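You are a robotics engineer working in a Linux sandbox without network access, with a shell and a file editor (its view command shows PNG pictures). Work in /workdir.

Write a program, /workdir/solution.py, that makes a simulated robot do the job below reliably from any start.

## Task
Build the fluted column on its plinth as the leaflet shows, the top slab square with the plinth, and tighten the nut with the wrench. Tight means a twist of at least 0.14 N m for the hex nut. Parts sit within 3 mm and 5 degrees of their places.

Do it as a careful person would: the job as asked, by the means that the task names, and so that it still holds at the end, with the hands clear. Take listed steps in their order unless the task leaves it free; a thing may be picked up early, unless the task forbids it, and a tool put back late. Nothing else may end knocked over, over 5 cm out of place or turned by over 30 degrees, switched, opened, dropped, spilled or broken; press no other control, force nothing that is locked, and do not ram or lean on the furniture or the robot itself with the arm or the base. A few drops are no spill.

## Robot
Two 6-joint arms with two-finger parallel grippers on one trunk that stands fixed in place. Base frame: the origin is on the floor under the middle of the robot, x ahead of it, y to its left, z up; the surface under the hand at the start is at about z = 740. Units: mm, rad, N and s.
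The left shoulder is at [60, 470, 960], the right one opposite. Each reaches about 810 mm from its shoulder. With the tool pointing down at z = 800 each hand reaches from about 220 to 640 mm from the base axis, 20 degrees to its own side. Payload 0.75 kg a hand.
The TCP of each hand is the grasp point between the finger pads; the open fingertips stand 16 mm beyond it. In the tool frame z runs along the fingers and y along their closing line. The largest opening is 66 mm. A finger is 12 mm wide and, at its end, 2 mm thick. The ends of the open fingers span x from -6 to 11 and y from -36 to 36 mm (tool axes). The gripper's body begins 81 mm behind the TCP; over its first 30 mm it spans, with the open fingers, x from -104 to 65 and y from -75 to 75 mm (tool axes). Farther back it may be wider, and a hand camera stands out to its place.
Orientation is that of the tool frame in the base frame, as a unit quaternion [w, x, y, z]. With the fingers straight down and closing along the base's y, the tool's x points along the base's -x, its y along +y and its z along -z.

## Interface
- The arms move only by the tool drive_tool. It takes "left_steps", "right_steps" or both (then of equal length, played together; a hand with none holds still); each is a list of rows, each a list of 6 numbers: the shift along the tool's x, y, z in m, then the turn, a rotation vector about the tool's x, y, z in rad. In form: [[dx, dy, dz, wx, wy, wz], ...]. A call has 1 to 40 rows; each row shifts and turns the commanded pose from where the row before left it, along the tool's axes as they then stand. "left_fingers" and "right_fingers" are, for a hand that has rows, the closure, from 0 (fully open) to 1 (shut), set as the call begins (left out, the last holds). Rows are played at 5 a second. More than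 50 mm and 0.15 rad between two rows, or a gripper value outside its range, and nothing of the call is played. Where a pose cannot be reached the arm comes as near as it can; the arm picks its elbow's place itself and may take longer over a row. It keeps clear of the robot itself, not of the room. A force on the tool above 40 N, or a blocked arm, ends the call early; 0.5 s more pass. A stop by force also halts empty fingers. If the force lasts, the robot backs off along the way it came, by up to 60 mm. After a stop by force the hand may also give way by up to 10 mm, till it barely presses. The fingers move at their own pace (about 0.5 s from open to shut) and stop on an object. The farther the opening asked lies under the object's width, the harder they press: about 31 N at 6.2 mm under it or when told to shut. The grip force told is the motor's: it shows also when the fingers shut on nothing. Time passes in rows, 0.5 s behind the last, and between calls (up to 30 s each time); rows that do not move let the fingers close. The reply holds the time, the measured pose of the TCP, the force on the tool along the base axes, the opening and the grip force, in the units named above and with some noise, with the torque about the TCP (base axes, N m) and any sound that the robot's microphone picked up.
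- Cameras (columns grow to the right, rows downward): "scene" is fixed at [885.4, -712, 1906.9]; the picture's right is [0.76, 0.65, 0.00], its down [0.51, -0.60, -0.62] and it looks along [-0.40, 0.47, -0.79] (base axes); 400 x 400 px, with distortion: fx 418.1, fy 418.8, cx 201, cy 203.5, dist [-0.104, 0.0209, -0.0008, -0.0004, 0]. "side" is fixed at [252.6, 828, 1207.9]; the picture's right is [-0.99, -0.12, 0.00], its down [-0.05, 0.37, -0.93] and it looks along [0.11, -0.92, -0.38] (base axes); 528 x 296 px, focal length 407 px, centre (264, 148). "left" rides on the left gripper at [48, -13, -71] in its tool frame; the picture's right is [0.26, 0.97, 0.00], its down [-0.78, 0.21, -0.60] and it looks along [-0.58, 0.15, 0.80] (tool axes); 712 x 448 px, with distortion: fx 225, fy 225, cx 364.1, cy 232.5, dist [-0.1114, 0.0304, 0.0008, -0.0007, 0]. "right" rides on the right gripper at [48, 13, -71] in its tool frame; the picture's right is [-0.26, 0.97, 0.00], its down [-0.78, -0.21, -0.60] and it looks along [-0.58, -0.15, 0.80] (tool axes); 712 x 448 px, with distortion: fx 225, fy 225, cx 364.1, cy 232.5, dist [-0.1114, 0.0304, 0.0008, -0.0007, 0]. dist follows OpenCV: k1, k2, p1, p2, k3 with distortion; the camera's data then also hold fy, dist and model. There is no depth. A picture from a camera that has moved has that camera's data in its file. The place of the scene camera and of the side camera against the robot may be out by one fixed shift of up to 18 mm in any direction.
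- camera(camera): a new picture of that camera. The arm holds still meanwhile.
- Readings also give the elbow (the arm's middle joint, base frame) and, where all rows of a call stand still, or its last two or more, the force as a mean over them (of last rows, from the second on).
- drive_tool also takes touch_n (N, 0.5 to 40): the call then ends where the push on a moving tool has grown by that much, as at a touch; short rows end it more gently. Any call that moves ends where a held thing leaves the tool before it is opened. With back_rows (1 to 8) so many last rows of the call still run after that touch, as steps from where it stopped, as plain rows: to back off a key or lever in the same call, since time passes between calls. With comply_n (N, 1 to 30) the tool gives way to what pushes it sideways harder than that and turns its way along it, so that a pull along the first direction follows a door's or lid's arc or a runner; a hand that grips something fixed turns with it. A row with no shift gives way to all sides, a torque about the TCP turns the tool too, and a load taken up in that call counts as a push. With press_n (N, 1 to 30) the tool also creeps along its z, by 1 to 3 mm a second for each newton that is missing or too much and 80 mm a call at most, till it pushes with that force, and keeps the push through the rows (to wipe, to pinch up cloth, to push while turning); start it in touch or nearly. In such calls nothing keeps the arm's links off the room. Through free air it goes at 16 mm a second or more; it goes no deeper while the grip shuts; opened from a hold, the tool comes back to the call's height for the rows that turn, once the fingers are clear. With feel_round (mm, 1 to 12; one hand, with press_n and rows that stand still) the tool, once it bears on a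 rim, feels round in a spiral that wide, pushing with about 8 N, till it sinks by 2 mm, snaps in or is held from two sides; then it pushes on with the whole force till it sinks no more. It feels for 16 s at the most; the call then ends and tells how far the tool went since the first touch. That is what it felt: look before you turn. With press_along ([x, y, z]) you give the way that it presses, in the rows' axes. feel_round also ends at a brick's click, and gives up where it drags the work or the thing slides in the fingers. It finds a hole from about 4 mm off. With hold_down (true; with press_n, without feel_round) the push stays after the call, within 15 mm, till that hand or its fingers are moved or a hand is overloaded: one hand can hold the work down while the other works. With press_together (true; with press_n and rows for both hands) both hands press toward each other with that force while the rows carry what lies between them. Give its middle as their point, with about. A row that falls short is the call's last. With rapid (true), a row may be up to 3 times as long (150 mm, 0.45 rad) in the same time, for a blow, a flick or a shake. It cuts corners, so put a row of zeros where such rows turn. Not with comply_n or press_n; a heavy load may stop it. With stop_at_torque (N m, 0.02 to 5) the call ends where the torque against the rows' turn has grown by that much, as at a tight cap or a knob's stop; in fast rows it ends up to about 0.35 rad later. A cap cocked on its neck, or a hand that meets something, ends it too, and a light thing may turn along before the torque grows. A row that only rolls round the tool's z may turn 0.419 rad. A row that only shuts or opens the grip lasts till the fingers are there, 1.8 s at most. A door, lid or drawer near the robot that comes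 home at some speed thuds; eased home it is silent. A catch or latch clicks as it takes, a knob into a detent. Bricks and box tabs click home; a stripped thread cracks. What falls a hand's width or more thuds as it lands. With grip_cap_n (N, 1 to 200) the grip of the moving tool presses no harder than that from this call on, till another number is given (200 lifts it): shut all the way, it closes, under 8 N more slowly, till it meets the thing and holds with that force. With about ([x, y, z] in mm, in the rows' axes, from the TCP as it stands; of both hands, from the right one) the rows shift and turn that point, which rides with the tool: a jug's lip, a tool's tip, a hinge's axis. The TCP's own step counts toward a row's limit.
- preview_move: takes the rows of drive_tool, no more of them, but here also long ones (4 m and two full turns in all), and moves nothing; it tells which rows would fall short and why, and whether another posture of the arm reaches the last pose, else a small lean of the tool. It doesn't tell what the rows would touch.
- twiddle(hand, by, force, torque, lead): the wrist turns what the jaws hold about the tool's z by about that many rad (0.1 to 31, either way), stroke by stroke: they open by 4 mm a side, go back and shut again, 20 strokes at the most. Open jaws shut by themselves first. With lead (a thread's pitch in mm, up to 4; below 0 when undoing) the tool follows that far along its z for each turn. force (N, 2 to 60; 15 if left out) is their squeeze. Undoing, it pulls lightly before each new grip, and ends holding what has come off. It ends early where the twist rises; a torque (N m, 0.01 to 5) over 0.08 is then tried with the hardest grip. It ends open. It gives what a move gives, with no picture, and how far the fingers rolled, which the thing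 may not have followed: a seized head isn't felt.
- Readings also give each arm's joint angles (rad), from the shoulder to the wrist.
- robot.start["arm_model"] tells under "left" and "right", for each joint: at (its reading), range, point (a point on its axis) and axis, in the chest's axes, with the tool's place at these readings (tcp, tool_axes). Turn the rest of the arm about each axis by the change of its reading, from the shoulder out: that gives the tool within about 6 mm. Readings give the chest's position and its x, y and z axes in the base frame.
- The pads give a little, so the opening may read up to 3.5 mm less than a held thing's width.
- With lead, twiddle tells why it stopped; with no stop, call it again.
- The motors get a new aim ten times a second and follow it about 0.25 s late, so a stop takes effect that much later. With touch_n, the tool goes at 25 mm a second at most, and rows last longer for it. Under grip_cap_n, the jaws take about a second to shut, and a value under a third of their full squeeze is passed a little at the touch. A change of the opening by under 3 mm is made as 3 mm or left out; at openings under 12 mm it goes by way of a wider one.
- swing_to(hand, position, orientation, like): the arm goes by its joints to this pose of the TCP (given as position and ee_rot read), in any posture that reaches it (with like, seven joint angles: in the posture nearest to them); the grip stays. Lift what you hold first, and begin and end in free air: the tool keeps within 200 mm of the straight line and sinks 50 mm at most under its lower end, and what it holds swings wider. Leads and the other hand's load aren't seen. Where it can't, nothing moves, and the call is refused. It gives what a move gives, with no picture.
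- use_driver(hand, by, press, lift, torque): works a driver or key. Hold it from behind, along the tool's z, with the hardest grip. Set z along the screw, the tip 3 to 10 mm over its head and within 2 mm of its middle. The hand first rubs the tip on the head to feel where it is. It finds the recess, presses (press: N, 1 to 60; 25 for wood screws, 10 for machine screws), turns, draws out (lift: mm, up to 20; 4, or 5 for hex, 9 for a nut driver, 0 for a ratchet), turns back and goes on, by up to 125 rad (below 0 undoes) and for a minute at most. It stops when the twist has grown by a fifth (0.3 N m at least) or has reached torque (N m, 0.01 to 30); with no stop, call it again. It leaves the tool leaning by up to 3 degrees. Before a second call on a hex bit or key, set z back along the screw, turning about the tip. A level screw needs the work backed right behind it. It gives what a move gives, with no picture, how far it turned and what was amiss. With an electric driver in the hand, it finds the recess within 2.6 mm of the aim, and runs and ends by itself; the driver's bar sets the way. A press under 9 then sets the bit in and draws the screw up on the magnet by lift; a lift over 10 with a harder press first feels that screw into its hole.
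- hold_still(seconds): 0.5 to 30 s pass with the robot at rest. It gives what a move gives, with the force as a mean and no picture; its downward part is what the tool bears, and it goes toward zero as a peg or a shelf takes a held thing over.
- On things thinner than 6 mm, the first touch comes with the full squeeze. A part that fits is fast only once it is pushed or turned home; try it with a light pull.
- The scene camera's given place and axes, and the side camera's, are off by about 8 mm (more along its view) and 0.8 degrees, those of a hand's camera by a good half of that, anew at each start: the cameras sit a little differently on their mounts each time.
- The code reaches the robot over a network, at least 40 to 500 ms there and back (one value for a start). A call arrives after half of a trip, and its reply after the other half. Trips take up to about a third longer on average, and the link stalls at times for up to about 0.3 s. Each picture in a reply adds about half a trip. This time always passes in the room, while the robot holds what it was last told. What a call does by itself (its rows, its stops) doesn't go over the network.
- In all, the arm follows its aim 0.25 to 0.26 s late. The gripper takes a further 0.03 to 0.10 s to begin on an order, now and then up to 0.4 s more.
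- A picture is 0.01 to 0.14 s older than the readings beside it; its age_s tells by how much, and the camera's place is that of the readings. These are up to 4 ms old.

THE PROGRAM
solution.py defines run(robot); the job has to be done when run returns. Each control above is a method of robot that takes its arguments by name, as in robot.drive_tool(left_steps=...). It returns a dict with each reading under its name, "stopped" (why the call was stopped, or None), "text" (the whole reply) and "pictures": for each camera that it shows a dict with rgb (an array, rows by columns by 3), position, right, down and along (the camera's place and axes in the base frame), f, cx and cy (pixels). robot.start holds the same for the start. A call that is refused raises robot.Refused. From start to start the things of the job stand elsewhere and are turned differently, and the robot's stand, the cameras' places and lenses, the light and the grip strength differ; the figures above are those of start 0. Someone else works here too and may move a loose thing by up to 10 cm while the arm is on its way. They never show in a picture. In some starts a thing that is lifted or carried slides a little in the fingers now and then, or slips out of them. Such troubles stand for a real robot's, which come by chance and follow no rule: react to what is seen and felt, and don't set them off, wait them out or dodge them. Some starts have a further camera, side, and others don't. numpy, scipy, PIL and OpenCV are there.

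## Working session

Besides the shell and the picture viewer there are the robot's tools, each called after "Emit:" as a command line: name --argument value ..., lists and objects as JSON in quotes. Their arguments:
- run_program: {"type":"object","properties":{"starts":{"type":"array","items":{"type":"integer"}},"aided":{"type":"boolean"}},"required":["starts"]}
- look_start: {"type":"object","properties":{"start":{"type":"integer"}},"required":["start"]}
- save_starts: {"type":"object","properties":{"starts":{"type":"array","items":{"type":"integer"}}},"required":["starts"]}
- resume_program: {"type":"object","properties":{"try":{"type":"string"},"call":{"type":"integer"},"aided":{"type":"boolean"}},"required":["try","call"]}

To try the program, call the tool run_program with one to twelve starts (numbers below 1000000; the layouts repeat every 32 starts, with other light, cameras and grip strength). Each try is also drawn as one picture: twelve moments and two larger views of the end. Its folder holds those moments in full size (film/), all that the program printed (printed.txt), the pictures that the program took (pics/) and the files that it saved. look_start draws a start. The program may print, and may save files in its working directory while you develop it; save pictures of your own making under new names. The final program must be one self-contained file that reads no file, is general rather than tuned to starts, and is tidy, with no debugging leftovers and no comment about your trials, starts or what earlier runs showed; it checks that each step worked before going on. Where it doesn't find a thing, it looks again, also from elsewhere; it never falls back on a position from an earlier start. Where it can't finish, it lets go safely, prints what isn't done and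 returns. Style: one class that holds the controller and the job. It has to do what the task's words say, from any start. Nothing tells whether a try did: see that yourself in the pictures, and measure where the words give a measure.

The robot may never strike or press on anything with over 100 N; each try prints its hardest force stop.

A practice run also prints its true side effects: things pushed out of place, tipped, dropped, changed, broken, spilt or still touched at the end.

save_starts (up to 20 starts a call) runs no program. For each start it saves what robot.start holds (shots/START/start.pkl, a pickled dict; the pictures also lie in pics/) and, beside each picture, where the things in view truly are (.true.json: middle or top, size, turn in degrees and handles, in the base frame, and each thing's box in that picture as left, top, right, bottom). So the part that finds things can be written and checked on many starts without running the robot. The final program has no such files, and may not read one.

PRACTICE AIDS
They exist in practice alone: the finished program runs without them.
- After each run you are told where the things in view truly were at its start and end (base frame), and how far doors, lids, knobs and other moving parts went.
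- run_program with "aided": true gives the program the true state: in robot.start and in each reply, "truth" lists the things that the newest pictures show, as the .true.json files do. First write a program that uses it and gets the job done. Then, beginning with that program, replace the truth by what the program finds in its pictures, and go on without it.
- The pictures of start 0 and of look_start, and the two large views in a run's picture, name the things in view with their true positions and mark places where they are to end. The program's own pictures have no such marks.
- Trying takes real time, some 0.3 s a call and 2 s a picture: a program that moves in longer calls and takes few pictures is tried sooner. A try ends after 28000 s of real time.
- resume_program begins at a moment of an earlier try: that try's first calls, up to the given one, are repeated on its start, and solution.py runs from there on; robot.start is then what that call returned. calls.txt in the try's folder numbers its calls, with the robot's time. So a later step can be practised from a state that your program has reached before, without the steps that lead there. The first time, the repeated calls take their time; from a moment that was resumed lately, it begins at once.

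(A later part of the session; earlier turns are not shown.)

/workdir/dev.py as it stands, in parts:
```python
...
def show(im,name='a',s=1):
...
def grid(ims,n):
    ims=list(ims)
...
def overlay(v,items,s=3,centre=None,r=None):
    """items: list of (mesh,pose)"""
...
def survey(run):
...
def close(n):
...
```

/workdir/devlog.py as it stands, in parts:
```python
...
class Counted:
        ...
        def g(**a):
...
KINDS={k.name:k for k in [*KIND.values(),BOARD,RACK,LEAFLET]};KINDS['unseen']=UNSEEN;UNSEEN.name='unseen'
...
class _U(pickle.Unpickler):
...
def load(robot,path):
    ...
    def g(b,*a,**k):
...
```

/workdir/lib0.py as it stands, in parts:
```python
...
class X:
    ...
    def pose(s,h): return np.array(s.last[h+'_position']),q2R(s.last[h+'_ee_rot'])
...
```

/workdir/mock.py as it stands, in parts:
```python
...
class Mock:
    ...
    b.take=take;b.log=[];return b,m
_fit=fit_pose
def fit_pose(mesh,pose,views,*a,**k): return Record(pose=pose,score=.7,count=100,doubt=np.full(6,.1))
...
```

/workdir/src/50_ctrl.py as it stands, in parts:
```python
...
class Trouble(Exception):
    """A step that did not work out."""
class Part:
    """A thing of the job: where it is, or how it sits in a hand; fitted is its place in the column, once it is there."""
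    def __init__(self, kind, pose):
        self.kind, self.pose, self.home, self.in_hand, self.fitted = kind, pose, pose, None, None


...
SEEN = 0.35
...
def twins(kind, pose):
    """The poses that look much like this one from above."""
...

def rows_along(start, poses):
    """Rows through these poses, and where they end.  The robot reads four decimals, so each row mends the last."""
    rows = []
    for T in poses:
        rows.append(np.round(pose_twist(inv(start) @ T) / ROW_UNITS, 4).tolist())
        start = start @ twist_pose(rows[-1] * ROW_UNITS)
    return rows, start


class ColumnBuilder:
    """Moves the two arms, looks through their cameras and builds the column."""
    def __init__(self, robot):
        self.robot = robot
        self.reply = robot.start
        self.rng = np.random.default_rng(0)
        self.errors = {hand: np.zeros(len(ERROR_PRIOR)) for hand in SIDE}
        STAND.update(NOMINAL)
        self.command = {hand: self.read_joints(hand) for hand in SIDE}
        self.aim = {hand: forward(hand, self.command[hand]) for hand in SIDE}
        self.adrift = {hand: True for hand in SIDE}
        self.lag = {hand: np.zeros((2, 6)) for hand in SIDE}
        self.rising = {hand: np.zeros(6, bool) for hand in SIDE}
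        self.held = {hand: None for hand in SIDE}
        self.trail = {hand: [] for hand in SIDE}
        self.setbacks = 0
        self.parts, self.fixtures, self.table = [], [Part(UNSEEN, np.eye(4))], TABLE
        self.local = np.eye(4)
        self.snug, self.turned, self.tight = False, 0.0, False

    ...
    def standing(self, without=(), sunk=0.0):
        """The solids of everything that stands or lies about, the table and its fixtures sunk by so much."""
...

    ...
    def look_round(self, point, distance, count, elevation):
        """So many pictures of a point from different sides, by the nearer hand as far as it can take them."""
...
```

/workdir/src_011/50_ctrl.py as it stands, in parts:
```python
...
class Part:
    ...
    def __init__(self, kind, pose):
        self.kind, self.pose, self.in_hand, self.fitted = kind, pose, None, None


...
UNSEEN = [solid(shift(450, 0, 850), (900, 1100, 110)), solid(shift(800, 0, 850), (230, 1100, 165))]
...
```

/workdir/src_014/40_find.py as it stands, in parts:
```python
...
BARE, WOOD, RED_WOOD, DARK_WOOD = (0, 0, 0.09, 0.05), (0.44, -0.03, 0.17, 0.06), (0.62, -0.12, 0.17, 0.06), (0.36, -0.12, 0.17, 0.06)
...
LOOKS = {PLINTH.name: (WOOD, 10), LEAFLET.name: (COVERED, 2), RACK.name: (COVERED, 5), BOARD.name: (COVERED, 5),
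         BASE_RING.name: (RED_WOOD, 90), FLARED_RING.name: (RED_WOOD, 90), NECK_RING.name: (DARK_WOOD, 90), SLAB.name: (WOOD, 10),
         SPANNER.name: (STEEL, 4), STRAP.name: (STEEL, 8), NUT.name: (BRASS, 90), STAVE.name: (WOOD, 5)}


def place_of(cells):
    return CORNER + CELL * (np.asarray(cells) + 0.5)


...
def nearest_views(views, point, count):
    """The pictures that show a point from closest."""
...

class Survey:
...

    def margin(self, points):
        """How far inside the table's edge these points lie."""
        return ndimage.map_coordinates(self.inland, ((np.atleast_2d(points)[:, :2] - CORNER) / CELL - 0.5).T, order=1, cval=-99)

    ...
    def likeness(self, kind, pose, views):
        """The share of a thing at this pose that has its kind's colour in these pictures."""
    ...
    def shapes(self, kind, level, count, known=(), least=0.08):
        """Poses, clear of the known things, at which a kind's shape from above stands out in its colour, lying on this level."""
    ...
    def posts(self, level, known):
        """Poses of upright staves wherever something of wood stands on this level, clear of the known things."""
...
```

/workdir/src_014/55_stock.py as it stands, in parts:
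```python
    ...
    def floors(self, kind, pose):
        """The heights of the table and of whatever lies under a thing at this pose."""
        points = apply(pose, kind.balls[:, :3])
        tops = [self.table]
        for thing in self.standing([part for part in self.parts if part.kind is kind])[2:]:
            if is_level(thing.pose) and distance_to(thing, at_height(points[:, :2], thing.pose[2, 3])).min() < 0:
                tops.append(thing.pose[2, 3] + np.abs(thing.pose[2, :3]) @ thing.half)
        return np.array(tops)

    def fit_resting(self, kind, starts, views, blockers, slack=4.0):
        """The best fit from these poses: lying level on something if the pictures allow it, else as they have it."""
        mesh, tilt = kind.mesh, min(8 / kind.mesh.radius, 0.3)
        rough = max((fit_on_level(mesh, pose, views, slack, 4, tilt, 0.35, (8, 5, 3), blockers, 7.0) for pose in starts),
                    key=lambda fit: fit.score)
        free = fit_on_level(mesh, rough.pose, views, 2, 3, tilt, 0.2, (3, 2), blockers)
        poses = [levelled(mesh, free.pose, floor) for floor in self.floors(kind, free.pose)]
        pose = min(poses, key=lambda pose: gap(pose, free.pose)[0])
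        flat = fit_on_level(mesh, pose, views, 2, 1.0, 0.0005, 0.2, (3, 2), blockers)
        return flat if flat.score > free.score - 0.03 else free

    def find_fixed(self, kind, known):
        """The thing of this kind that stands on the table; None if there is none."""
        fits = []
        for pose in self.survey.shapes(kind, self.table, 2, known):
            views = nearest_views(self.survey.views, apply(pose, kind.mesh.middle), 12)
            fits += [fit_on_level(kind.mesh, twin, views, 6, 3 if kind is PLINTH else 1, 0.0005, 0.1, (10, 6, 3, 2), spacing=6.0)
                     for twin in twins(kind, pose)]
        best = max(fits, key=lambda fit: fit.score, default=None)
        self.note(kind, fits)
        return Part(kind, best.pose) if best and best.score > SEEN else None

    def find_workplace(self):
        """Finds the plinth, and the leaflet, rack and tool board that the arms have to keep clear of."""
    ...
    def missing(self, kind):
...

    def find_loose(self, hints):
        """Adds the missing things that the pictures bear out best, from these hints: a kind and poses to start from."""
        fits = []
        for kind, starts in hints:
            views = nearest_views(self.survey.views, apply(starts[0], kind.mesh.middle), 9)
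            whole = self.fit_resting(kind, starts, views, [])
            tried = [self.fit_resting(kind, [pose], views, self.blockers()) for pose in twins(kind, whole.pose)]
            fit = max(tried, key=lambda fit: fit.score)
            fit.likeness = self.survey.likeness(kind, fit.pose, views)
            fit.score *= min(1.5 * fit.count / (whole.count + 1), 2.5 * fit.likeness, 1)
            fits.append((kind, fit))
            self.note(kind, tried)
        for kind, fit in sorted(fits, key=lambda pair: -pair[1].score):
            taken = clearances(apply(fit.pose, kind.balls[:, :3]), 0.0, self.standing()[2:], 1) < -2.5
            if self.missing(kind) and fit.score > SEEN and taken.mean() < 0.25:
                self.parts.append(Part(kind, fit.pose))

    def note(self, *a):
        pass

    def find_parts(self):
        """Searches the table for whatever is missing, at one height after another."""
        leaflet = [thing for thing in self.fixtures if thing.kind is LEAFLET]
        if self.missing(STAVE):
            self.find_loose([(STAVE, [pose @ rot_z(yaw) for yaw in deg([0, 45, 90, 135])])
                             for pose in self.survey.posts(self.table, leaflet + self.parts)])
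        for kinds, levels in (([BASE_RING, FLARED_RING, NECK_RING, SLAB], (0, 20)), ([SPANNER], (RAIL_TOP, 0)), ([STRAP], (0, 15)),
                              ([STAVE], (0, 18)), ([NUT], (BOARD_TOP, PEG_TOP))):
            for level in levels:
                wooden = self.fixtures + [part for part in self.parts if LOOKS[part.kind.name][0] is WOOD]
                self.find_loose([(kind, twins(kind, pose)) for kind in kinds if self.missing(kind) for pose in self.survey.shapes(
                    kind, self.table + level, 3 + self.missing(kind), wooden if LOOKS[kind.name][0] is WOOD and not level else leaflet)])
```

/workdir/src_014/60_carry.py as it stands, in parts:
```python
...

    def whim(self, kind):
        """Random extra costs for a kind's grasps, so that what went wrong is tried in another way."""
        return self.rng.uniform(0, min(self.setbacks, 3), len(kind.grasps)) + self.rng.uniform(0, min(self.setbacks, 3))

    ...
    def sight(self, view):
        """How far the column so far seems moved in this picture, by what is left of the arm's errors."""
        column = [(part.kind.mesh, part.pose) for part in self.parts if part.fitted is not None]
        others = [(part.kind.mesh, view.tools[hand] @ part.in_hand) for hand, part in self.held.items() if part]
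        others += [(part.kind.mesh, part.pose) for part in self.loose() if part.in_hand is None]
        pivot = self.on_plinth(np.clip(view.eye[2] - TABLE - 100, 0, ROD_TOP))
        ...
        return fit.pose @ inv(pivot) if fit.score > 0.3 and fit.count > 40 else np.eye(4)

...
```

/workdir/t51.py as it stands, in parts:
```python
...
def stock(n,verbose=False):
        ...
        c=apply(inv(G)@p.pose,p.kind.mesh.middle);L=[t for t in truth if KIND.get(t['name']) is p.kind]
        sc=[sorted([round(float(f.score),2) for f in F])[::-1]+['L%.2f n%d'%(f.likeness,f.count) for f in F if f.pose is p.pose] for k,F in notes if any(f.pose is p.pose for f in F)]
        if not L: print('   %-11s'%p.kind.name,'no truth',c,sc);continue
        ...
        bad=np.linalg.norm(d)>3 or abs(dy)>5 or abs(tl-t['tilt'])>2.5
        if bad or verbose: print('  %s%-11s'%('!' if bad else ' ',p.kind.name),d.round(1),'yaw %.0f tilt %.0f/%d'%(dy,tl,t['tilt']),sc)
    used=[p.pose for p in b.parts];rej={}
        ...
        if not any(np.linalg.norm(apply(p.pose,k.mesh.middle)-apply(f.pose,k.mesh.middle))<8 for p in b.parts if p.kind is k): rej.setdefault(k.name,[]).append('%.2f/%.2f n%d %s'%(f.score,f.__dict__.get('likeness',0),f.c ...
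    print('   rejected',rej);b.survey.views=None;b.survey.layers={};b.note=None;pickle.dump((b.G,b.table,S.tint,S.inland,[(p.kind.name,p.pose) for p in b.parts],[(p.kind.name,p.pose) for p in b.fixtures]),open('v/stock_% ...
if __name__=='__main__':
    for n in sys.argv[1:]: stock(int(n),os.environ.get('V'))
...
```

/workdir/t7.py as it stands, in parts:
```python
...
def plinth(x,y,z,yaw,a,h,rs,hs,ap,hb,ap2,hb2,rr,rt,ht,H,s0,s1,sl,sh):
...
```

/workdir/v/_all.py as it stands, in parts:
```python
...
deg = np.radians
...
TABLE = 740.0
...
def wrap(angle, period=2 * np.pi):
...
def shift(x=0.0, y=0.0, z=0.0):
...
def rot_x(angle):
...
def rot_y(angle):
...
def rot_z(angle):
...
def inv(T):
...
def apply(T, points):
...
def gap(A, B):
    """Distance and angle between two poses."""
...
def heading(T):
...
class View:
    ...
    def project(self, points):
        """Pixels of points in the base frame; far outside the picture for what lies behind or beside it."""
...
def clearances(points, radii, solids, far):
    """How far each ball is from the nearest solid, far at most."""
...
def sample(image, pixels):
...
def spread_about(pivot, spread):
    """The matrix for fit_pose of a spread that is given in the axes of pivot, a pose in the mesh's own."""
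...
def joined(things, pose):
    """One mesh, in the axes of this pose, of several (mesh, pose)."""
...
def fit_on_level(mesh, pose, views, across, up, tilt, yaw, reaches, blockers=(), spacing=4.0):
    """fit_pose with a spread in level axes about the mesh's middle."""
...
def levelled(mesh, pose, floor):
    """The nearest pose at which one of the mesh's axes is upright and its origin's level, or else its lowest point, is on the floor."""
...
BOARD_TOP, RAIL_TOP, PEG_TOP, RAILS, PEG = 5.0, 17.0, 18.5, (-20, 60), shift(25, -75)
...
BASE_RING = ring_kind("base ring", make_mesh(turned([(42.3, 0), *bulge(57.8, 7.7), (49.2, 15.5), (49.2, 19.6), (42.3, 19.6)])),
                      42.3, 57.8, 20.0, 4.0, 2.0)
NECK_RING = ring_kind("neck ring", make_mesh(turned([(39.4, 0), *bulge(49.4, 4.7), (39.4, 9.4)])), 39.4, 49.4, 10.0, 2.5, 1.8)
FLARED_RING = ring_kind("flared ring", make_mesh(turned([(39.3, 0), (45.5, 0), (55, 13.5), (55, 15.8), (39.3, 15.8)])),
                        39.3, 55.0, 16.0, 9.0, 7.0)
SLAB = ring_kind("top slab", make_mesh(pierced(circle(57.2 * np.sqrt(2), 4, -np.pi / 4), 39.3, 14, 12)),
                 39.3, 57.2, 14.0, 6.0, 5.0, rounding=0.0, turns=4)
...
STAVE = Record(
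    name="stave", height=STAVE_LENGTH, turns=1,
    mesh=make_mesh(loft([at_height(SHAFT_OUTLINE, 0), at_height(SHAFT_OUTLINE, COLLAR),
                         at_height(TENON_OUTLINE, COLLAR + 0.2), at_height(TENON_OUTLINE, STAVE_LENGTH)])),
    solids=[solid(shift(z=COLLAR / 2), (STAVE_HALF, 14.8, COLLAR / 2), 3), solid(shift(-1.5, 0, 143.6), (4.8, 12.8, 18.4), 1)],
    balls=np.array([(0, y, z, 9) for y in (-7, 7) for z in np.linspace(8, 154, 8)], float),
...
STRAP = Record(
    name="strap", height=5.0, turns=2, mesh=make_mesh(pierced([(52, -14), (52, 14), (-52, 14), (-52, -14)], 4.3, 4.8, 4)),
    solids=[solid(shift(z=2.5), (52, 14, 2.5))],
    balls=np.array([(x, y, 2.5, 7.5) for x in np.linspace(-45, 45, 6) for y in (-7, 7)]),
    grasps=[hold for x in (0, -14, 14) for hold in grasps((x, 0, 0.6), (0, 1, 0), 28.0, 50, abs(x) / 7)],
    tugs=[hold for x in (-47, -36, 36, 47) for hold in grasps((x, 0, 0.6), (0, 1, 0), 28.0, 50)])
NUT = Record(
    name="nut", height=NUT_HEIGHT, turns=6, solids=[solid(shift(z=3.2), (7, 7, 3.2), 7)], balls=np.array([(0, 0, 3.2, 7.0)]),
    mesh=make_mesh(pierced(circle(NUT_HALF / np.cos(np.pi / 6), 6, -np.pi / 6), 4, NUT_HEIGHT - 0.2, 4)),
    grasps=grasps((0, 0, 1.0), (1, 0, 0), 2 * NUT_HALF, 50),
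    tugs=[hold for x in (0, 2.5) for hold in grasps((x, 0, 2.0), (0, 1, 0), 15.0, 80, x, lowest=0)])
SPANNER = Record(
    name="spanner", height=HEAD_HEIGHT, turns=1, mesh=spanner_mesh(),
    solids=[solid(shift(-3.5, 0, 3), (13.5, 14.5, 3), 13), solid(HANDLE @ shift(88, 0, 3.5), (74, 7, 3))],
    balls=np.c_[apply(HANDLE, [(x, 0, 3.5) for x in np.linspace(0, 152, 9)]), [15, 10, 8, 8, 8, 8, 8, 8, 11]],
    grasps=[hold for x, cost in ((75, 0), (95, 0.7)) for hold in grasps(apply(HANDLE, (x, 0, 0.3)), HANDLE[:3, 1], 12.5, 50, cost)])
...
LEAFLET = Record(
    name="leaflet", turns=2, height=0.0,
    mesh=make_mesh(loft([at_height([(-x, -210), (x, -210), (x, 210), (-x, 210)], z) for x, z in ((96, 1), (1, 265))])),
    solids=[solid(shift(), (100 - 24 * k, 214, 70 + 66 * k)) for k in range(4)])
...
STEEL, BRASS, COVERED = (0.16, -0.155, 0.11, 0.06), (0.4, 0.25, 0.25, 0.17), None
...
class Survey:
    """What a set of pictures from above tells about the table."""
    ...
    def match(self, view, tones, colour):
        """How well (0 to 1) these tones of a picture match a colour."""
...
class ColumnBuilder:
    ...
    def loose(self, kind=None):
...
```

```bash
cd /workdir && cat > t63.py <<'EOF'
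exec(open('mock.py').read().split('_fit=fit_pose')[0])
def restore(n):
    W=close(n);V,truth,E=survey(n);G,table,tint,inland,parts,fix=pickle.load(open('v/stock_%d.pkl'%n,'rb'))
    b=ColumnBuilder(Counted(Mock([])));survey(n);b.G=G;b.table=table;b.parts=[Part(KINDS[k],P) for k,P in parts];b.fixtures=[Part(KINDS[k],P) for k,P in fix];b.plinth=b.parts[0]
    b.survey=Survey.__new__(Survey);b.survey.tint=tint;b.survey.inland=inland
    return b,W,truth
def nut_fit(b,part,views):
    mesh,blockers=NUT.mesh,b.blockers([part])
    cloud=apply(part.pose,mesh.middle)+np.moveaxis(np.mgrid[-12:13,-12:13,-12:13],0,-1)
    brass=np.mean([b.survey.match(v,sample(v.tones,v.project(cloud)),BRASS) for v in views],0)**2
    brass=ndimage.gaussian_filter(brass,3.0);middle=cloud[np.unravel_index(brass.argmax(),brass.shape)]
    starts=[shift(*middle)@rot_z(way)@rot_y(deg(tilt))@rot_z(deg(yaw))@shift(*-mesh.middle) for tilt,count in ((0,1),(30,6),(55,10),(85,12)) for way in np.arange(count)*2*np.pi/count for yaw in (0,30)]
    fits=[fit_pose(mesh,P,views,spread_about(shift(*mesh.middle),[1.5,1.5,1.5,.25,.25,.25]),(5,3,2),blockers) for P in starts]
    return middle,sorted(fits,key=lambda f:-f.score)
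if __name__=='__main__':
  ims=[]
  for n in map(int,sys.argv[1:]):
    b,W,truth=restore(n);p=b.loose(NUT)[0];t0=time.process_time();mid,F=nut_fit(b,p,W);T=[t for t in truth if t['name']=='hex nut'][0]
    print(n,'cpu %.1f'%(time.process_time()-t0),'truth',T['centre'],T['yaw'],T['tilt'],'mid',apply(inv(b.G),mid)-T['centre'])
    seen=[]
    for f in F:
        if any(abs(f.pose[:3,2]@g.pose[:3,2])>.98 for g in seen): continue
        seen.append(f);print('    %.2f n%d'%(f.score,f.count),apply(inv(b.G)@f.pose,NUT.mesh.middle)-T['centre'],'tilt %.0f'%np.degrees(np.arccos(abs(f.pose[2,2]))),'yaw %.0f'%np.degrees(wrap(heading(inv(b.G)@f.pose)-deg(T['yaw']),np.pi/3)))
        if len(seen)>2: break
    for v in W: ims.append(overlay(v,[(NUT.mesh,F[0].pose)],4,mid,22))
    cv2.putText(ims[-3],str(n),(3,15),0,.5,(255,255,0),2)
  show(grid(ims,9))
EOF
python3 t63.py 65 72 73 75 79 81 83 92 93 71 84 86
```

```text
65 cpu 1.2 truth [346.0, 194.0, 753.0] -90.0 57 mid [1.25 2.55 0.37]
    0.72 n234 [ 0.09  0.25 -0.02] tilt 57 yaw 9
    0.48 n206 [0.85 0.7  0.33] tilt 68 yaw 24
    0.46 n209 [-0.12  0.31 -0.47] tilt 86 yaw -10
72 cpu 1.3 truth [345.0, 16.0, 748.0] -86.0 0 mid [-3.75  1.88  6.35]
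    0.39 n218 [-2.59  0.24  5.13] tilt 53 yaw -13
    0.38 n217 [-2.04 -0.12  5.31] tilt 59 yaw 23
    0.37 n224 [-3.35  0.07  6.54] tilt 82 yaw -3
73 cpu 1.2 truth [329.0, 22.0, 748.0] -92.0 0 mid [ 1.97 -3.3   7.74]
    0.45 n225 [ 1.31 -1.43  6.59] tilt 56 yaw 17
    0.45 n265 [ 1.25 -1.52  6.58] tilt 5 yaw 1
    0.43 n207 [ 1.36 -1.41  6.7 ] tilt 50 yaw 6
75 cpu 1.2 truth [343.0, 6.0, 748.0] -95.0 0 mid [-3.07 -0.41  3.17]
    0.45 n172 [-2.38 -1.92  2.13] tilt 59 yaw -22
    0.44 n210 [-2.07 -1.13  2.44] tilt 59 yaw 4
    0.44 n198 [-2.37 -1.16  0.8 ] tilt 59 yaw -7
79 cpu 1.2 truth [343.0, -14.0, 748.0] -89.0 0 mid [-1.4  -2.35  1.55]
    0.56 n201 [-0.97  0.16  2.38] tilt 67 yaw 24
    0.51 n175 [-0.45 -0.09  0.9 ] tilt 43 yaw -13
    0.51 n192 [-0.9  -0.73  1.82] tilt 66 yaw 16
81 cpu 1.3 truth [338.0, 56.0, 752.0] -106.0 51 mid [ 0.14 -0.94  6.12]
    0.42 n225 [-0.28 -1.1   6.22] tilt 56 yaw -17
    0.41 n222 [-1.78 -0.1   4.91] tilt 32 yaw 13
    0.41 n225 [-1.53 -0.32  5.13] tilt 42 yaw 21
83 cpu 1.3 truth [390.0, -12.0, 748.0] -91.0 0 mid [ 0.84 -5.3   5.25]
    0.43 n196 [ 1.39 -3.94  3.66] tilt 73 yaw 11
    0.42 n250 [ 1.59 -3.22  4.07] tilt 50 yaw 12
    0.41 n209 [ 1.97 -2.98  3.39] tilt 82 yaw -22
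92 cpu 1.2 truth [335.0, -5.0, 760.0] -90.0 0 mid [-1.44 -2.91  4.41]
    0.41 n244 [-0.88 -2.02  5.17] tilt 83 yaw -8
    0.39 n243 [-1.57 -3.41  6.03] tilt 52 yaw 29
    0.39 n213 [-0.5  -2.69  4.01] tilt 90 yaw 24
93 cpu 1.2 truth [376.0, 5.0, 748.0] -89.0 0 mid [-0.46 -3.24  2.43]
    0.46 n222 [-0.54 -1.22  0.67] tilt 48 yaw 9
    0.45 n242 [-0.61 -2.09  0.89] tilt 27 yaw 9
    0.45 n223 [ 0.56 -1.01  0.91] tilt 46 yaw -12
71 cpu 1.3 truth [286.0, -55.0, 760.0] -99.0 2 mid [ 4.21 -0.42  4.83]
    0.44 n231 [2.87 0.9  5.88] tilt 57 yaw 26
    0.44 n236 [ 2.87 -0.46  3.51] tilt 60 yaw 26
    0.42 n194 [ 2.51 -0.47  3.22] tilt 61 yaw 19
84 cpu 1.3 truth [335.0, -155.0, 760.0] -90.0 0 mid [5.06 2.15 4.8 ]
    0.40 n259 [3.81 2.   2.63] tilt 45 yaw 3
    0.40 n245 [4.07 1.88 3.61] tilt 78 yaw -19
    0.39 n231 [3.44 1.65 4.69] tilt 58 yaw 24Traceback (most recent call last):
  File "/workdir/t63.py", line 18, in <module>
    b,W,truth=restore(n);p=b.loose(NUT)[0];t0=time.process_time();mid,F=nut_fit(b,p,W);T=[t for t in truth if t['name']=='hex nut'][0]
              ~~~~~~~^^^
  File "/workdir/t63.py", line 3, in restore
    W=close(n);V,truth,E=survey(n);G,table,tint,inland,parts,fix=pickle.load(open('v/stock_%d.pkl'%n,'rb'))
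  File "/workdir/dev.py", line 68, in close
    V,truth,E=survey(n);W=[mkview(d) for d in pickle.load(open(glob.glob(f'/workdir/runs/*_start{n}/close.pkl')[0],'rb'))[0]]
                                                               ~~~~~~~~~~~~~~~~~~~~~~~~~~~~~~~~~~~~~~~~~~~~~~~~^^^
IndexError: list index out of range
```

```bash
cd /workdir && cat > t64.py <<'EOF'
exec(open('t63.py').read().split("if __name__")[0])
ims=[]
for n in (65,72,73,75,79,81,83,92,93,71,84):
    b,W,truth=restore(n);T=[t for t in truth if t['name']=='hex nut'][0];c=apply(b.G,T['centre'])
    for v in W[:2]:
        im=overlay(v,[],3,c,30);ims.append(im);rgb=v.rgb;v.tones
        v.rgb=np.repeat((255*b.survey.match(v,v.tones,BRASS)).astype(np.uint8)[...,None],3,2);ims.append(overlay(v,[],3,c,30));v.rgb=rgb
        u=v.project(c+np.array([[5.5,0,3],[0,5.5,3],[-5.5,0,3],[0,-5.5,3],[14,0,-3]]));t=sample(v.tones,u)[:,1:]-b.survey.tint[v.hand];print(n,np.c_[t[:,0],t[:,1]-.4*t[:,0]].round(2).tolist())
show(grid(ims,8))
EOF
python3 t64.py | sed 's/000000[0-9]*//g; s/99999[0-9]*//g' | cut -c1-170
```

```text
65 [[0.14, -0.00], [0.5, 0.34], [0.51, 0.20], [0.56, 0.23], [-0.00, 0.0]]
65 [[0.41, -0.0], [0.4, 0.20], [0.7300000190734863, 0.25], [0.7200000286102295, 0.41], [0.00, 0.0]]
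72 [[0.50, 0.25], [0.6700000166893005, 0.3], [0.550000011920929, 0.23], [0.58, 0.18], [0.00, -0.00]]
72 [[0.18, 0.18], [0.25, 0.18], [0.20, 0.3], [0.34, 0.3], [0.00, -0.0]]
73 [[0.68, 0.46], [0.68, 0.38], [0.58, 0.3], [0.56, 0.25], [0.43, 0.00]]
73 [[0.46, 0.34], [0.44, 0.31], [0.46, 0.34], [0.44, 0.31], [0.41, 0.0]]
75 [[0.52, 0.31], [0.46, 0.3], [0.47, 0.28], [0.46, 0.27000001072883606], [0.02, 0.0]]
75 [[0.51, 0.25], [0.6, 0.31], [0.47, 0.25], [0.5400000214576721, 0.31], [0.15, -0.0]]
79 [[0.25, 0.25], [0.28, 0.18], [0.23, 0.2], [0.34, 0.27000001072883606], [0.02, -0.01]]
79 [[0.5, 0.15], [0.50, 0.10], [0.47, 0.23], [0.47, 0.21], [-0.0, -0.00]]
81 [[0.57, 0.27000001072883606], [0.6700000166893005, 0.11], [0.7200000286102295, 0.4], [0.58, 0.2], [0.31, -0.0]]
81 [[0.56, 0.10], [0.74, 0.25], [0.56, 0.07], [0.62, 0.23], [0.43, 0.0]]
83 [[0.3, 0.14], [0.36000001430511475, 0.28], [0.25, 0.03], [0.25, 0.18], [0.34, 0.02]]
83 [[0.43, 0.31], [0.52, 0.17], [0.3, 0.17], [0.3, 0.15], [0.41, -0.0]]
92 [[0.51, 0.28], [0.47, 0.28], [0.52, 0.3], [0.51, 0.28], [0.02, -0.00]]
92 [[0.46, 0.31], [0.49, 0.28], [0.49, 0.28], [0.57, 0.3], [0.47, -0.00]]
93 [[0.550000011920929, 0.31], [0.47, 0.25], [0.46, 0.28], [0.46, 0.21], [0.43, -0.00]]
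93 [[0.46, 0.33000001311302185], [0.49, 0.28], [0.5, 0.31], [0.51, 0.31], [0.43, -0.00]]
71 [[0.46, 0.28], [0.6700000166893005, 0.23], [0.550000011920929, 0.27000001072883606], [0.7300000190734863, 0.52], [0.43, 0.0]]
71 [[0.550000011920929, 0.28], [0.6100000143051147, 0.3], [0.46, 0.33000001311302185], [0.550000011920929, 0.3], [0.44, 0.00]]
84 [[0.5, 0.28], [0.56, 0.36000001430511475], [0.47, 0.27000001072883606], [0.58, 0.37], [0.46, -0.0]]
84 [[0.58, 0.25], [0.550000011920929, 0.34], [0.52, 0.27000001072883606], [0.5, 0.33000001311302185], [0.43, 0.00]]
```

View /workdir/v/a.png

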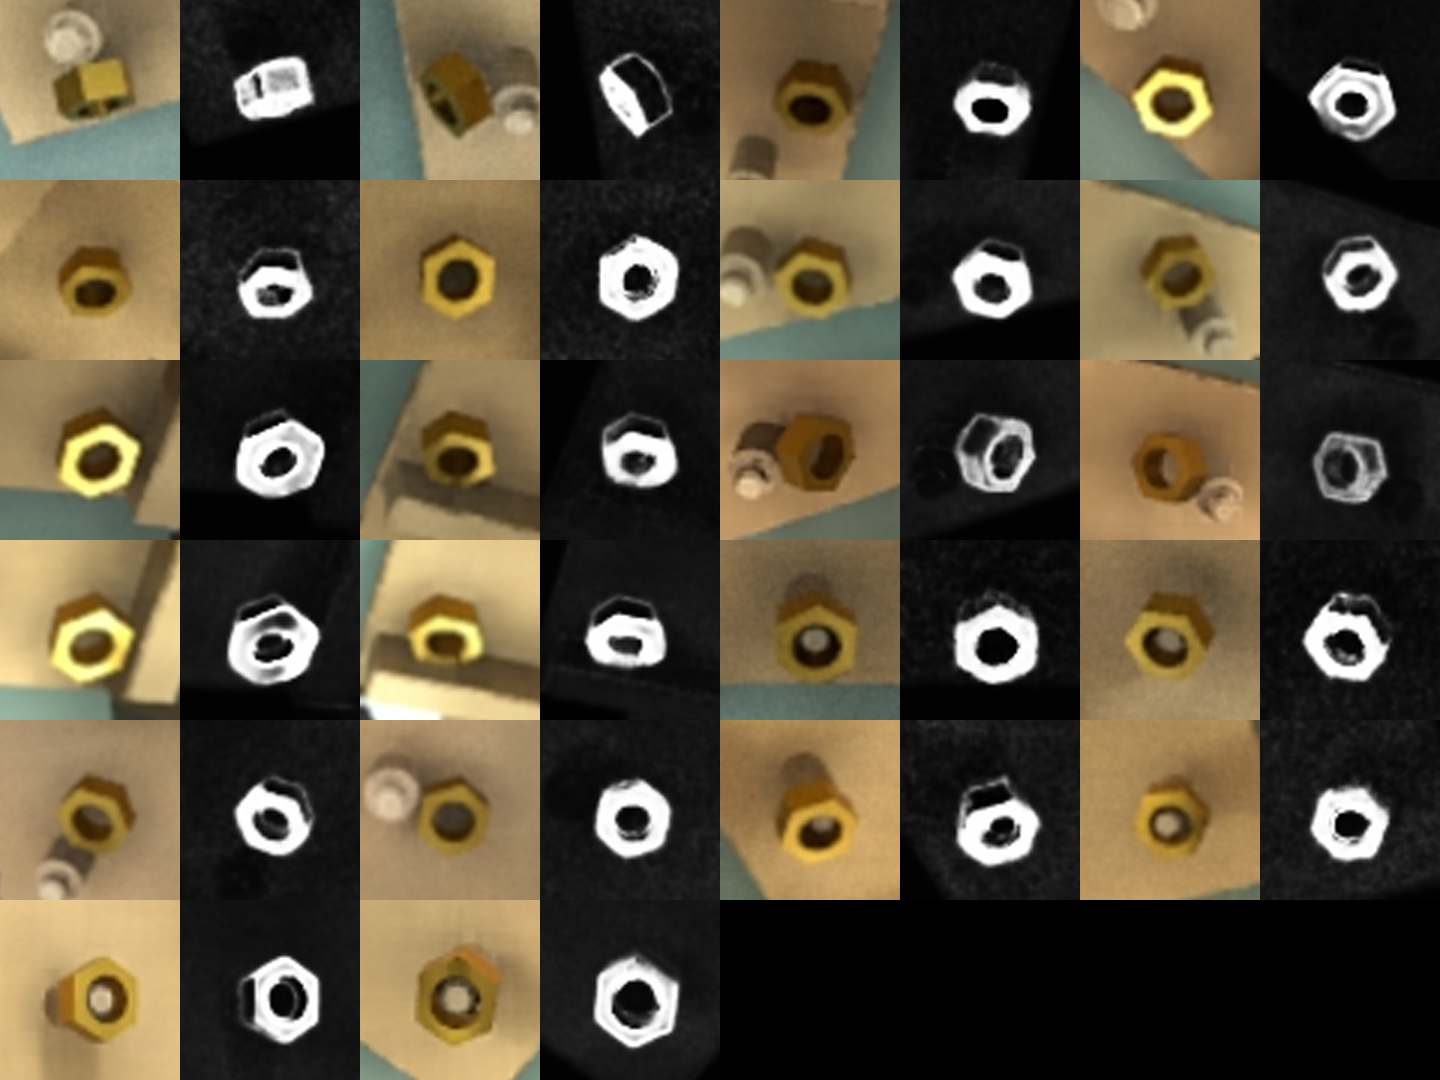

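```bash
cd /workdir && python3 - <<'EOF'
s=open('t63.py').read()
a=s.index("    cloud=");b=s.index("    starts=")
s=s[:a]+"    middle=apply(part.pose,mesh.middle)+np.array(eval(os.environ.get('D','0,0,0')))\n"+s[b:]
s=s.replace("[1.5,1.5,1.5,.25,.25,.25]),(5,3,2)","[2.5,2.5,2.5,.25,.25,.25]),(10,6,3,2)")
open('t63.py','w').write(s)
EOF
python3 t63.py 65 72 73 75 79 81 83 92 93 71 84; D=3,-2,2 python3 t63.py 65 72 73 75 79 81 83 92 93 71 84 | grep -A1 cpu | grep -v -- --
```

```text
65 cpu 1.5 truth [346.0, 194.0, 753.0] -90.0 57 mid [-0.75  0.55 -0.63]
    0.72 n232 [ 0.11  0.17 -0.07] tilt 57 yaw 8
    0.56 n208 [-0.68  0.06 -1.03] tilt 72 yaw 25
    0.51 n196 [-0.87 -0.16 -1.47] tilt 72 yaw 14
72 cpu 1.5 truth [345.0, 16.0, 748.0] -86.0 0 mid [ 0.23 -1.14 -4.65]
    0.54 n245 [-1.2  -1.16 -1.  ] tilt 4 yaw -2
    0.50 n171 [ 0.73 -1.   -3.77] tilt 10 yaw -3
    0.48 n236 [-0.13 -1.06  1.05] tilt 52 yaw 5
73 cpu 1.6 truth [329.0, 22.0, 748.0] -92.0 0 mid [-1.03 -2.29 -4.26]
    0.56 n167 [-0.52 -0.63 -2.99] tilt 5 yaw -1
    0.52 n124 [-0.95 -1.09 -2.53] tilt 88 yaw -15
    0.50 n176 [-0.17 -1.09 -1.86] tilt 20 yaw -1
75 cpu 1.6 truth [343.0, 6.0, 748.0] -95.0 0 mid [0.93 0.59 0.17]
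    0.69 n238 [ 0.73 -0.49  0.6 ] tilt 2 yaw 1
    0.58 n207 [ 0.98 -0.29  0.34] tilt 25 yaw 1
    0.54 n201 [ 0.82 -0.51  0.92] tilt 29 yaw 11
79 cpu 1.6 truth [343.0, -14.0, 748.0] -89.0 0 mid [ 1.54  0.71 -0.45]
    0.62 n215 [-0.02  0.76  0.39] tilt 4 yaw 0
    0.53 n168 [-0.42  0.22  1.07] tilt 47 yaw 3
    0.52 n127 [-0.03  1.82 -2.94] tilt 82 yaw -6
81 cpu 1.6 truth [338.0, 56.0, 752.0] -106.0 51 mid [-0.86 -0.93  0.12]
    0.64 n236 [-1.66  1.11  3.01] tilt 55 yaw -2
    0.53 n213 [-1.61  1.14  2.8 ] tilt 73 yaw -1
    0.47 n233 [-1.78  0.86  3.  ] tilt 46 yaw 19
83 cpu 1.6 truth [390.0, -12.0, 748.0] -91.0 0 mid [ 0.83  0.7  -2.75]
    0.72 n261 [ 1.12 -0.12 -0.02] tilt 3 yaw -1
    0.56 n174 [ 0.88 -0.27  0.14] tilt 79 yaw -18
    0.55 n178 [ 1.49 -0.   -0.46] tilt 88 yaw -28
92 cpu 1.5 truth [335.0, -5.0, 760.0] -90.0 0 mid [-0.47  0.1   0.41]
    0.78 n257 [0.   0.24 1.3 ] tilt 1 yaw -1
    0.61 n269 [-0.16  0.25  1.27] tilt 12 yaw 4
    0.60 n273 [0.03 0.3  1.45] tilt 16 yaw 2
93 cpu 1.5 truth [376.0, 5.0, 748.0] -89.0 0 mid [ 0.53 -1.24 -4.57]
    0.65 n166 [ 2.14 -1.1  -2.6 ] tilt 3 yaw 0
    0.52 n184 [ 1.25 -0.34 -3.29] tilt 23 yaw -0
    0.51 n136 [ 0.77  0.57 -3.38] tilt 88 yaw 4
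71 cpu 1.5 truth [286.0, -55.0, 760.0] -99.0 2 mid [-0.79  0.57  0.83]
    0.75 n251 [ 0.08 -0.2   3.08] tilt 2 yaw -3
    0.60 n226 [ 0.11 -0.36  3.42] tilt 25 yaw 8
    0.58 n231 [-0.09 -0.48  3.04] tilt 33 yaw 9
84 cpu 1.7 truth [335.0, -155.0, 760.0] -90.0 0 mid [ 0.06  0.16 -0.2 ]
    0.76 n274 [1.17 0.14 1.23] tilt 1 yaw -0
    0.62 n245 [ 1.37 -0.18  2.12] tilt 17 yaw 3
    0.61 n244 [1.12 0.13 1.45] tilt 23 yaw 3
65 cpu 1.6 truth [346.0, 194.0, 753.0] -90.0 57 mid [ 2.25 -1.45  1.37]
    0.73 n232 [ 0.06  0.29 -0.07] tilt 57 yaw 9
72 cpu 1.6 truth [345.0, 16.0, 748.0] -86.0 0 mid [ 3.22 -3.16 -2.65]
    0.57 n272 [0.17 0.2  1.54] tilt 4 yaw -1
73 cpu 1.6 truth [329.0, 22.0, 748.0] -92.0 0 mid [ 1.97 -4.3  -2.26]
    0.62 n249 [-1.36 -0.75  0.91] tilt 5 yaw 0
75 cpu 1.7 truth [343.0, 6.0, 748.0] -95.0 0 mid [ 3.93 -1.41  2.17]
    0.69 n239 [ 0.73 -0.5   0.6 ] tilt 2 yaw 1
79 cpu 1.6 truth [343.0, -14.0, 748.0] -89.0 0 mid [ 4.58 -1.23  1.55]
    0.51 n158 [ 1.49  1.27 -1.4 ] tilt 17 yaw -14
81 cpu 1.6 truth [338.0, 56.0, 752.0] -106.0 51 mid [ 2.13 -2.96  2.12]
    0.62 n223 [-1.57  1.17  3.02] tilt 55 yaw 10
83 cpu 1.7 truth [390.0, -12.0, 748.0] -91.0 0 mid [ 3.84 -1.3  -0.75]
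    0.71 n262 [ 1.05 -0.24  0.09] tilt 4 yaw -1
92 cpu 1.6 truth [335.0, -5.0, 760.0] -90.0 0 mid [ 2.55 -1.87  2.4 ]
    0.79 n257 [0.01 0.23 1.34] tilt 1 yaw -0
93 cpu 1.5 truth [376.0, 5.0, 748.0] -89.0 0 mid [ 3.54 -3.22 -2.57]
    0.65 n172 [ 2.11 -1.2  -2.4 ] tilt 6 yaw 1
71 cpu 1.6 truth [286.0, -55.0, 760.0] -99.0 2 mid [ 2.21 -1.42  2.83]
    0.75 n250 [ 0.1  -0.24  3.09] tilt 2 yaw 0
84 cpu 1.7 truth [335.0, -155.0, 760.0] -90.0 0 mid [ 3.05 -1.85  1.8 ]
    0.76 n276 [1.17 0.14 1.23] tilt 1 yaw -0
```

```bash
cd /workdir && cp -r src src_015a && python3 - <<'EOF'
import re
p='src/55_stock.py';s=open(p).read()
a=s.index("    def fit_resting");b=s.index("    def find_fixed")
s=s[:a]+'''    def credit(self, kind, fit):
        """A fit's score, less something for how deep the thing would lie in the table or in other things."""
        solids = self.standing([part for part in self.parts if part.kind is kind])
        return fit.score + 0.04 * min(clearances(apply(fit.pose, kind.mesh.points), 0.0, solids, 0).min() + 1.5, 0)

    def fit_resting(self, kind, starts, views, blockers, tilt=0.0):
        """The best fit from these poses: lying level on something if the pictures allow it, else as they have it."""
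        mesh, tilt, credit = kind.mesh, max(tilt, min(8 / kind.mesh.radius, 0.3)), functools.partial(self.credit, kind)
        rough = max((fit_on_level(mesh, pose, views, 4, 4, tilt, 0.35, (8, 5, 3), blockers, 7.0) for pose in starts), key=credit)
        free = fit_on_level(mesh, rough.pose, views, 2, 3, tilt, 0.2, (3, 2), blockers)
        poses = sorted((levelled(mesh, free.pose, floor) for floor in self.floors(kind, free.pose)),
                       key=lambda pose: gap(pose, free.pose)[0])
        flat = max((fit_on_level(mesh, pose, views, 2, 0.8, 0.0005, 0.2, (3, 2), blockers)
                    for pose in poses if gap(pose, free.pose)[0] < gap(poses[0], free.pose)[0] + 5), key=credit)
        best = flat if credit(flat) > credit(free) - 0.03 else free
        best.score = credit(best)
        return best

'''+s[b:]
s=s.replace('''        return np.array(tops)
''','''        return np.unique(np.round(tops, 1))
''')
a=s.index("    def find_loose")
s=s[:a]+'''    def find_loose(self, hints):
        """Adds the missing things that the pictures bear out best, from these hints: a kind and poses to start from."""
        fits = []
        for kind, starts in hints:
            views = nearest_views(self.survey.views, apply(starts[0], kind.mesh.middle), 9)
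            whole = self.fit_resting(kind, starts, views, [])
            tried = [self.fit_resting(kind, [pose], views, self.blockers()) for pose in twins(kind, whole.pose)]
            fit = max(tried, key=lambda fit: fit.score)
            fit.likeness = self.survey.likeness(kind, fit.pose, views)
            fit.score *= min(1.5 * fit.count / (whole.count + 1), 2.5 * fit.likeness, 1)
            fits.append((kind, fit))
            self.note(kind, tried)
        for kind, fit in sorted(fits, key=lambda pair: -pair[1].score):
            taken = clearances(apply(fit.pose, kind.balls[:, :3]), 0.0, self.standing()[2:], 1) < -2.5
            if self.missing(kind) and fit.score > SEEN and taken.mean() < 0.25:
                self.parts.append(Part(kind, fit.pose))

    def note(self, *a):
        pass

    def find_parts(self, last_seen=()):
        """Searches the table for whatever is missing, at one height after another, and where such things last were."""
        leaflet = [thing for thing in self.fixtures if thing.kind is LEAFLET]
        upright = [(part.kind, [part.pose]) for part in last_seen if part.kind is STAVE and part.pose[2, 2] > 0.7]
        if self.missing(STAVE):
            self.find_loose(upright + [(STAVE, [pose @ rot_z(yaw) for yaw in deg([0, 45, 90, 135])])
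                                       for pose in self.survey.posts(self.table, leaflet + self.parts)])
        for kinds, levels in SEARCH:
            for level in levels:
                hints = [(part.kind, [part.pose]) for part in last_seen if part.kind in kinds and level == levels[0]]
                for kind in filter(self.missing, kinds):
                    wooden = self.fixtures + [part for part in self.parts if LOOKS[part.kind.name][0] is WOOD]
                    known = wooden if LOOKS[kind.name][0] is WOOD and not level else leaflet
                    hints += [(kind, propped(kind, pose)) for pose in self.survey.shapes(kind, self.table + level, 3 + self.missing(kind), known)]
                self.find_loose([hint for hint in hints if self.missing(hint[0])])

    def still_there(self, part):
        """Whether the pictures leave it likely that a fitted part is in its place."""
        mesh = part.kind.mesh
        views = nearest_views(self.survey.views, apply(part.pose, mesh.middle), 9)
        fit = fit_on_level(mesh, part.pose, views, 1.5, 2.0, 0.01, 0.3 if part.kind is NUT else 0.02, (4, 2), self.blockers([part]))
        fit.likeness = self.survey.likeness(part.kind, fit.pose, views)
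        self.note(part.kind, [fit])
        return fit.count < 60 or fit.score > 0.27

    def take_stock(self, views):
        """Finds anew where everything is, from pictures of the whole table."""
        self.survey, last_seen = Survey(views), self.loose() + self.lost
        if self.plinth:
            column = self.column()
            fit = fit_on_level(joined([(part.kind.mesh, part.pose) for part in column], self.plinth.pose), self.plinth.pose,
                               nearest_views(views, self.plinth.pose[:3, 3], 12), 1.5, 0.2, 0.0005, 0.02, (6, 3, 2), spacing=6.0)
            if fit.score < 0.25:
                raise Trouble("the plinth is not to be seen")
            change = fit.pose @ inv(self.plinth.pose)
            for part in column:
                part.pose, part.fitted = change @ part.pose, change @ part.fitted
            gone = [part for part in column if part is not self.plinth and not self.still_there(part)]
            self.parts, last_seen = [part for part in column if part not in gone], last_seen + gone
        else:
            self.find_workplace()
        self.find_parts(last_seen)
        self.lost = [part for part in last_seen if self.missing(part.kind)]
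        self.survey.forget_pictures()

    def inspect_nut(self, nut):
        """Finds from close by how the nut lies, which the pictures from above are too coarse for."""
        views = self.look_round(apply(nut.pose, NUT.mesh.middle), 90, 3, (40, 70))
        leans = [rot_z(way) @ rot_y(deg(tilt)) @ rot_z(deg(yaw)) @ shift(*-NUT.mesh.middle)
                 for tilt, count in ((0, 1), (30, 6), (55, 10), (85, 12))
                 for way in np.arange(count) * 2 * np.pi / count for yaw in (0, 30)]
        for attempt in range(2):
            middle = shift(*apply(nut.pose, NUT.mesh.middle))
            fit = self.fit_resting(NUT, [middle @ lean for lean in leans], views, self.blockers([nut]))
            nut.pose = fit.pose
        if fit.score < SEEN:
            raise Trouble("the nut is not where it was expected")
        if nut.pose[2, 2] < 0:
            nut.pose = nut.pose @ shift(*2 * NUT.mesh.middle) @ rot_x(np.pi)
        return fit
'''
open(p,'w').write(s)
p='src/40_find.py';s=open(p).read()
s=s.replace('''def place_of(cells):''','''# The order in which lying things are searched for, and the heights over the table at which they may lie.
SEARCH = [([BASE_RING, FLARED_RING, NECK_RING, SLAB], (0, 20)), ([SPANNER], (RAIL_TOP, 0)), ([STRAP], (0, 15)), ([STAVE], (0, 18)),
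          ([NUT], (BOARD_TOP, PEG_TOP))]


def place_of(cells):''').replace("(WOOD, 5)}\n\n\n#","(WOOD, 5)}\n#")
s=s.replace('''    def margin(self, points):''','''    def forget_pictures(self):
        self.views, self.layers = [], {}

    def margin(self, points):''')
open(p,'w').write(s)
p='src/50_ctrl.py';s=open(p).read()
s=s.replace('''def rows_along(''','''def propped(kind, pose):
    """The twins of a level pose; for a stave also poses with one end up, in which its outline may lie elsewhere along it."""
    poses = twins(kind, pose)
    if kind is STAVE:
        poses += [twin @ shift(z=along) @ rot_y(lean) for twin in poses for along in (-30, 0, 30) for lean in (0.18 * np.sign(-twin[2, 0]),)]
    return poses


def rows_along(''')
s=s.replace('''        self.parts, self.fixtures, self.table = [], [Part(UNSEEN, np.eye(4))], TABLE
''','''        self.parts, self.lost, self.fixtures, self.table = [], [], [Part(UNSEEN, np.eye(4))], TABLE
        self.survey = self.plinth = self.spanner_home = None
''')
s=s.replace("self.kind, self.pose, self.home, self.in_hand, self.fitted = kind, pose, pose, None, None","self.kind, self.pose, self.in_hand, self.fitted = kind, pose, None, None")
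open(p,'w').write(s)
p='src/60_carry.py';s=open(p).read()
s=s.replace('''    def whim(self''','''    def column(self):
        return [part for part in self.parts if part.fitted is not None]

    def whim(self''')
s=s.replace("column = [(part.kind.mesh, part.pose) for part in self.parts if part.fitted is not None]","column = [(part.kind.mesh, part.pose) for part in self.column()]")
open(p,'w').write(s)
EOF
cat > t63.py <<'EOF'
exec(open('mock.py').read().split('_fit=fit_pose')[0])
def restore(n):
    V,truth,E=survey(n);G,table,tint,inland,parts,fix=pickle.load(open('v/stock_%d.pkl'%n,'rb'))
    b=ColumnBuilder(Counted(Mock([])));survey(n);b.G=G;b.table=table;b.parts=[Part(KINDS[k],P) for k,P in parts];b.fixtures=[Part(KINDS[k],P) for k,P in fix];b.plinth=b.parts[0];b.plinth.fitted=b.plinth.pose
    b.survey=Survey.__new__(Survey);b.survey.tint=tint;b.survey.inland=inland
    return b,truth
if __name__=='__main__':
  ims=[]
  for n in map(int,sys.argv[1:]):
    W=close(n);b,truth=restore(n);p=b.loose(NUT)[0];t0=time.process_time();b.look_round=lambda *a:W;p.pose=shift(*eval(os.environ.get('D','0,0,0')))@p.pose
    f=b.inspect_nut(p);T=[t for t in truth if t['name']=='hex nut'][0];mid=apply(p.pose,NUT.mesh.middle)
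    print(n,'cpu %.1f'%(time.process_time()-t0),'truth',T['centre'],T['yaw'],T['tilt'],'%.2f n%d'%(f.score,f.count),apply(inv(b.G),mid)-T['centre'],'tilt %.0f'%np.degrees(np.arccos(min(1,p.pose[2,2]))),'yaw %.0f'%np.degrees(wrap(heading(inv(b.G)@p.pose)-deg(T['yaw']),np.pi/3)),'lowest %.1f'%(apply(p.pose,NUT.mesh.points)[:,2].min()-b.table))
    for v in W: ims.append(overlay(v,[(NUT.mesh,f.pose)],4,mid,22))
    cv2.putText(ims[-3],str(n),(3,15),0,.5,(255,255,0),2)
  show(grid(ims,9))
EOF
python3 t63.py 65 72 73 75 79 81 83 92 93 71 84 > o1.txt & D=3,-2,2 python3 t63.py 65 72 73 75 79 81 83 92 93 71 84; wait; cat o1.txt
```

```text
65 cpu 2.9 truth [346.0, 194.0, 753.0] -90.0 57 0.72 n235 [ 0.08  0.2  -0.04] tilt 57 yaw 9 lowest 5.0
72 cpu 3.0 truth [345.0, 16.0, 748.0] -86.0 0 0.59 n265 [-0.   -0.17  1.59] tilt 0 yaw -2 lowest 6.4
73 cpu 2.9 truth [329.0, 22.0, 748.0] -92.0 0 0.69 n255 [-0.15 -0.44  2.46] tilt 0 yaw -1 lowest 7.3
75 cpu 3.0 truth [343.0, 6.0, 748.0] -95.0 0 0.70 n241 [ 0.73 -0.4   0.55] tilt 0 yaw 1 lowest 5.4
79 cpu 2.8 truth [343.0, -14.0, 748.0] -89.0 0 0.61 n224 [-0.06  0.76  0.43] tilt 4 yaw 0 lowest 4.8
81 cpu 2.9 truth [338.0, 56.0, 752.0] -106.0 51 0.63 n235 [-1.65  1.13  3.02] tilt 55 yaw -1 lowest 7.9
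83 cpu 2.9 truth [390.0, -12.0, 748.0] -91.0 0 0.71 n261 [ 1.13 -0.17  0.11] tilt 0 yaw -2 lowest 4.9
92 cpu 2.7 truth [335.0, -5.0, 760.0] -90.0 0 0.78 n258 [-0.01  0.21  1.33] tilt 0 yaw -1 lowest 18.2
93 cpu 2.4 truth [376.0, 5.0, 748.0] -89.0 0 0.68 n243 [0.3  0.31 0.63] tilt 0 yaw 2 lowest 5.4
71 cpu 2.6 truth [286.0, -55.0, 760.0] -99.0 2 0.75 n249 [ 0.14 -0.24  3.05] tilt 0 yaw -1 lowest 19.9
84 cpu 2.8 truth [335.0, -155.0, 760.0] -90.0 0 0.75 n274 [1.17 0.12 1.22] tilt 0 yaw 0 lowest 18.1
65 cpu 2.7 truth [346.0, 194.0, 753.0] -90.0 57 0.71 n235 [ 0.08  0.2  -0.04] tilt 57 yaw 9 lowest 5.0
72 cpu 2.7 truth [345.0, 16.0, 748.0] -86.0 0 0.59 n264 [ 0.03 -0.14  1.59] tilt 0 yaw -2 lowest 6.4
73 cpu 2.7 truth [329.0, 22.0, 748.0] -92.0 0 0.69 n255 [-0.15 -0.44  2.47] tilt 0 yaw -1 lowest 7.3
75 cpu 2.9 truth [343.0, 6.0, 748.0] -95.0 0 0.70 n240 [ 0.73 -0.42  0.55] tilt 0 yaw 1 lowest 5.4
79 cpu 2.8 truth [343.0, -14.0, 748.0] -89.0 0 0.58 n224 [-0.13  0.74  0.49] tilt 0 yaw 2 lowest 5.3
81 cpu 2.8 truth [338.0, 56.0, 752.0] -106.0 51 0.63 n234 [-1.64  1.12  3.01] tilt 55 yaw -1 lowest 7.9
83 cpu 3.0 truth [390.0, -12.0, 748.0] -91.0 0 0.71 n261 [ 1.14 -0.18  0.11] tilt 0 yaw -1 lowest 4.9
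92 cpu 2.8 truth [335.0, -5.0, 760.0] -90.0 0 0.78 n258 [-0.01  0.21  1.34] tilt 0 yaw -1 lowest 18.2
93 cpu 2.5 truth [376.0, 5.0, 748.0] -89.0 0 0.68 n242 [0.29 0.3  0.65] tilt 0 yaw 3 lowest 5.4
71 cpu 2.6 truth [286.0, -55.0, 760.0] -99.0 2 0.75 n250 [ 0.14 -0.24  3.06] tilt 0 yaw -1 lowest 19.9
84 cpu 2.9 truth [335.0, -155.0, 760.0] -90.0 0 0.75 n274 [1.17 0.11 1.22] tilt 0 yaw 0 lowest 18.1
```

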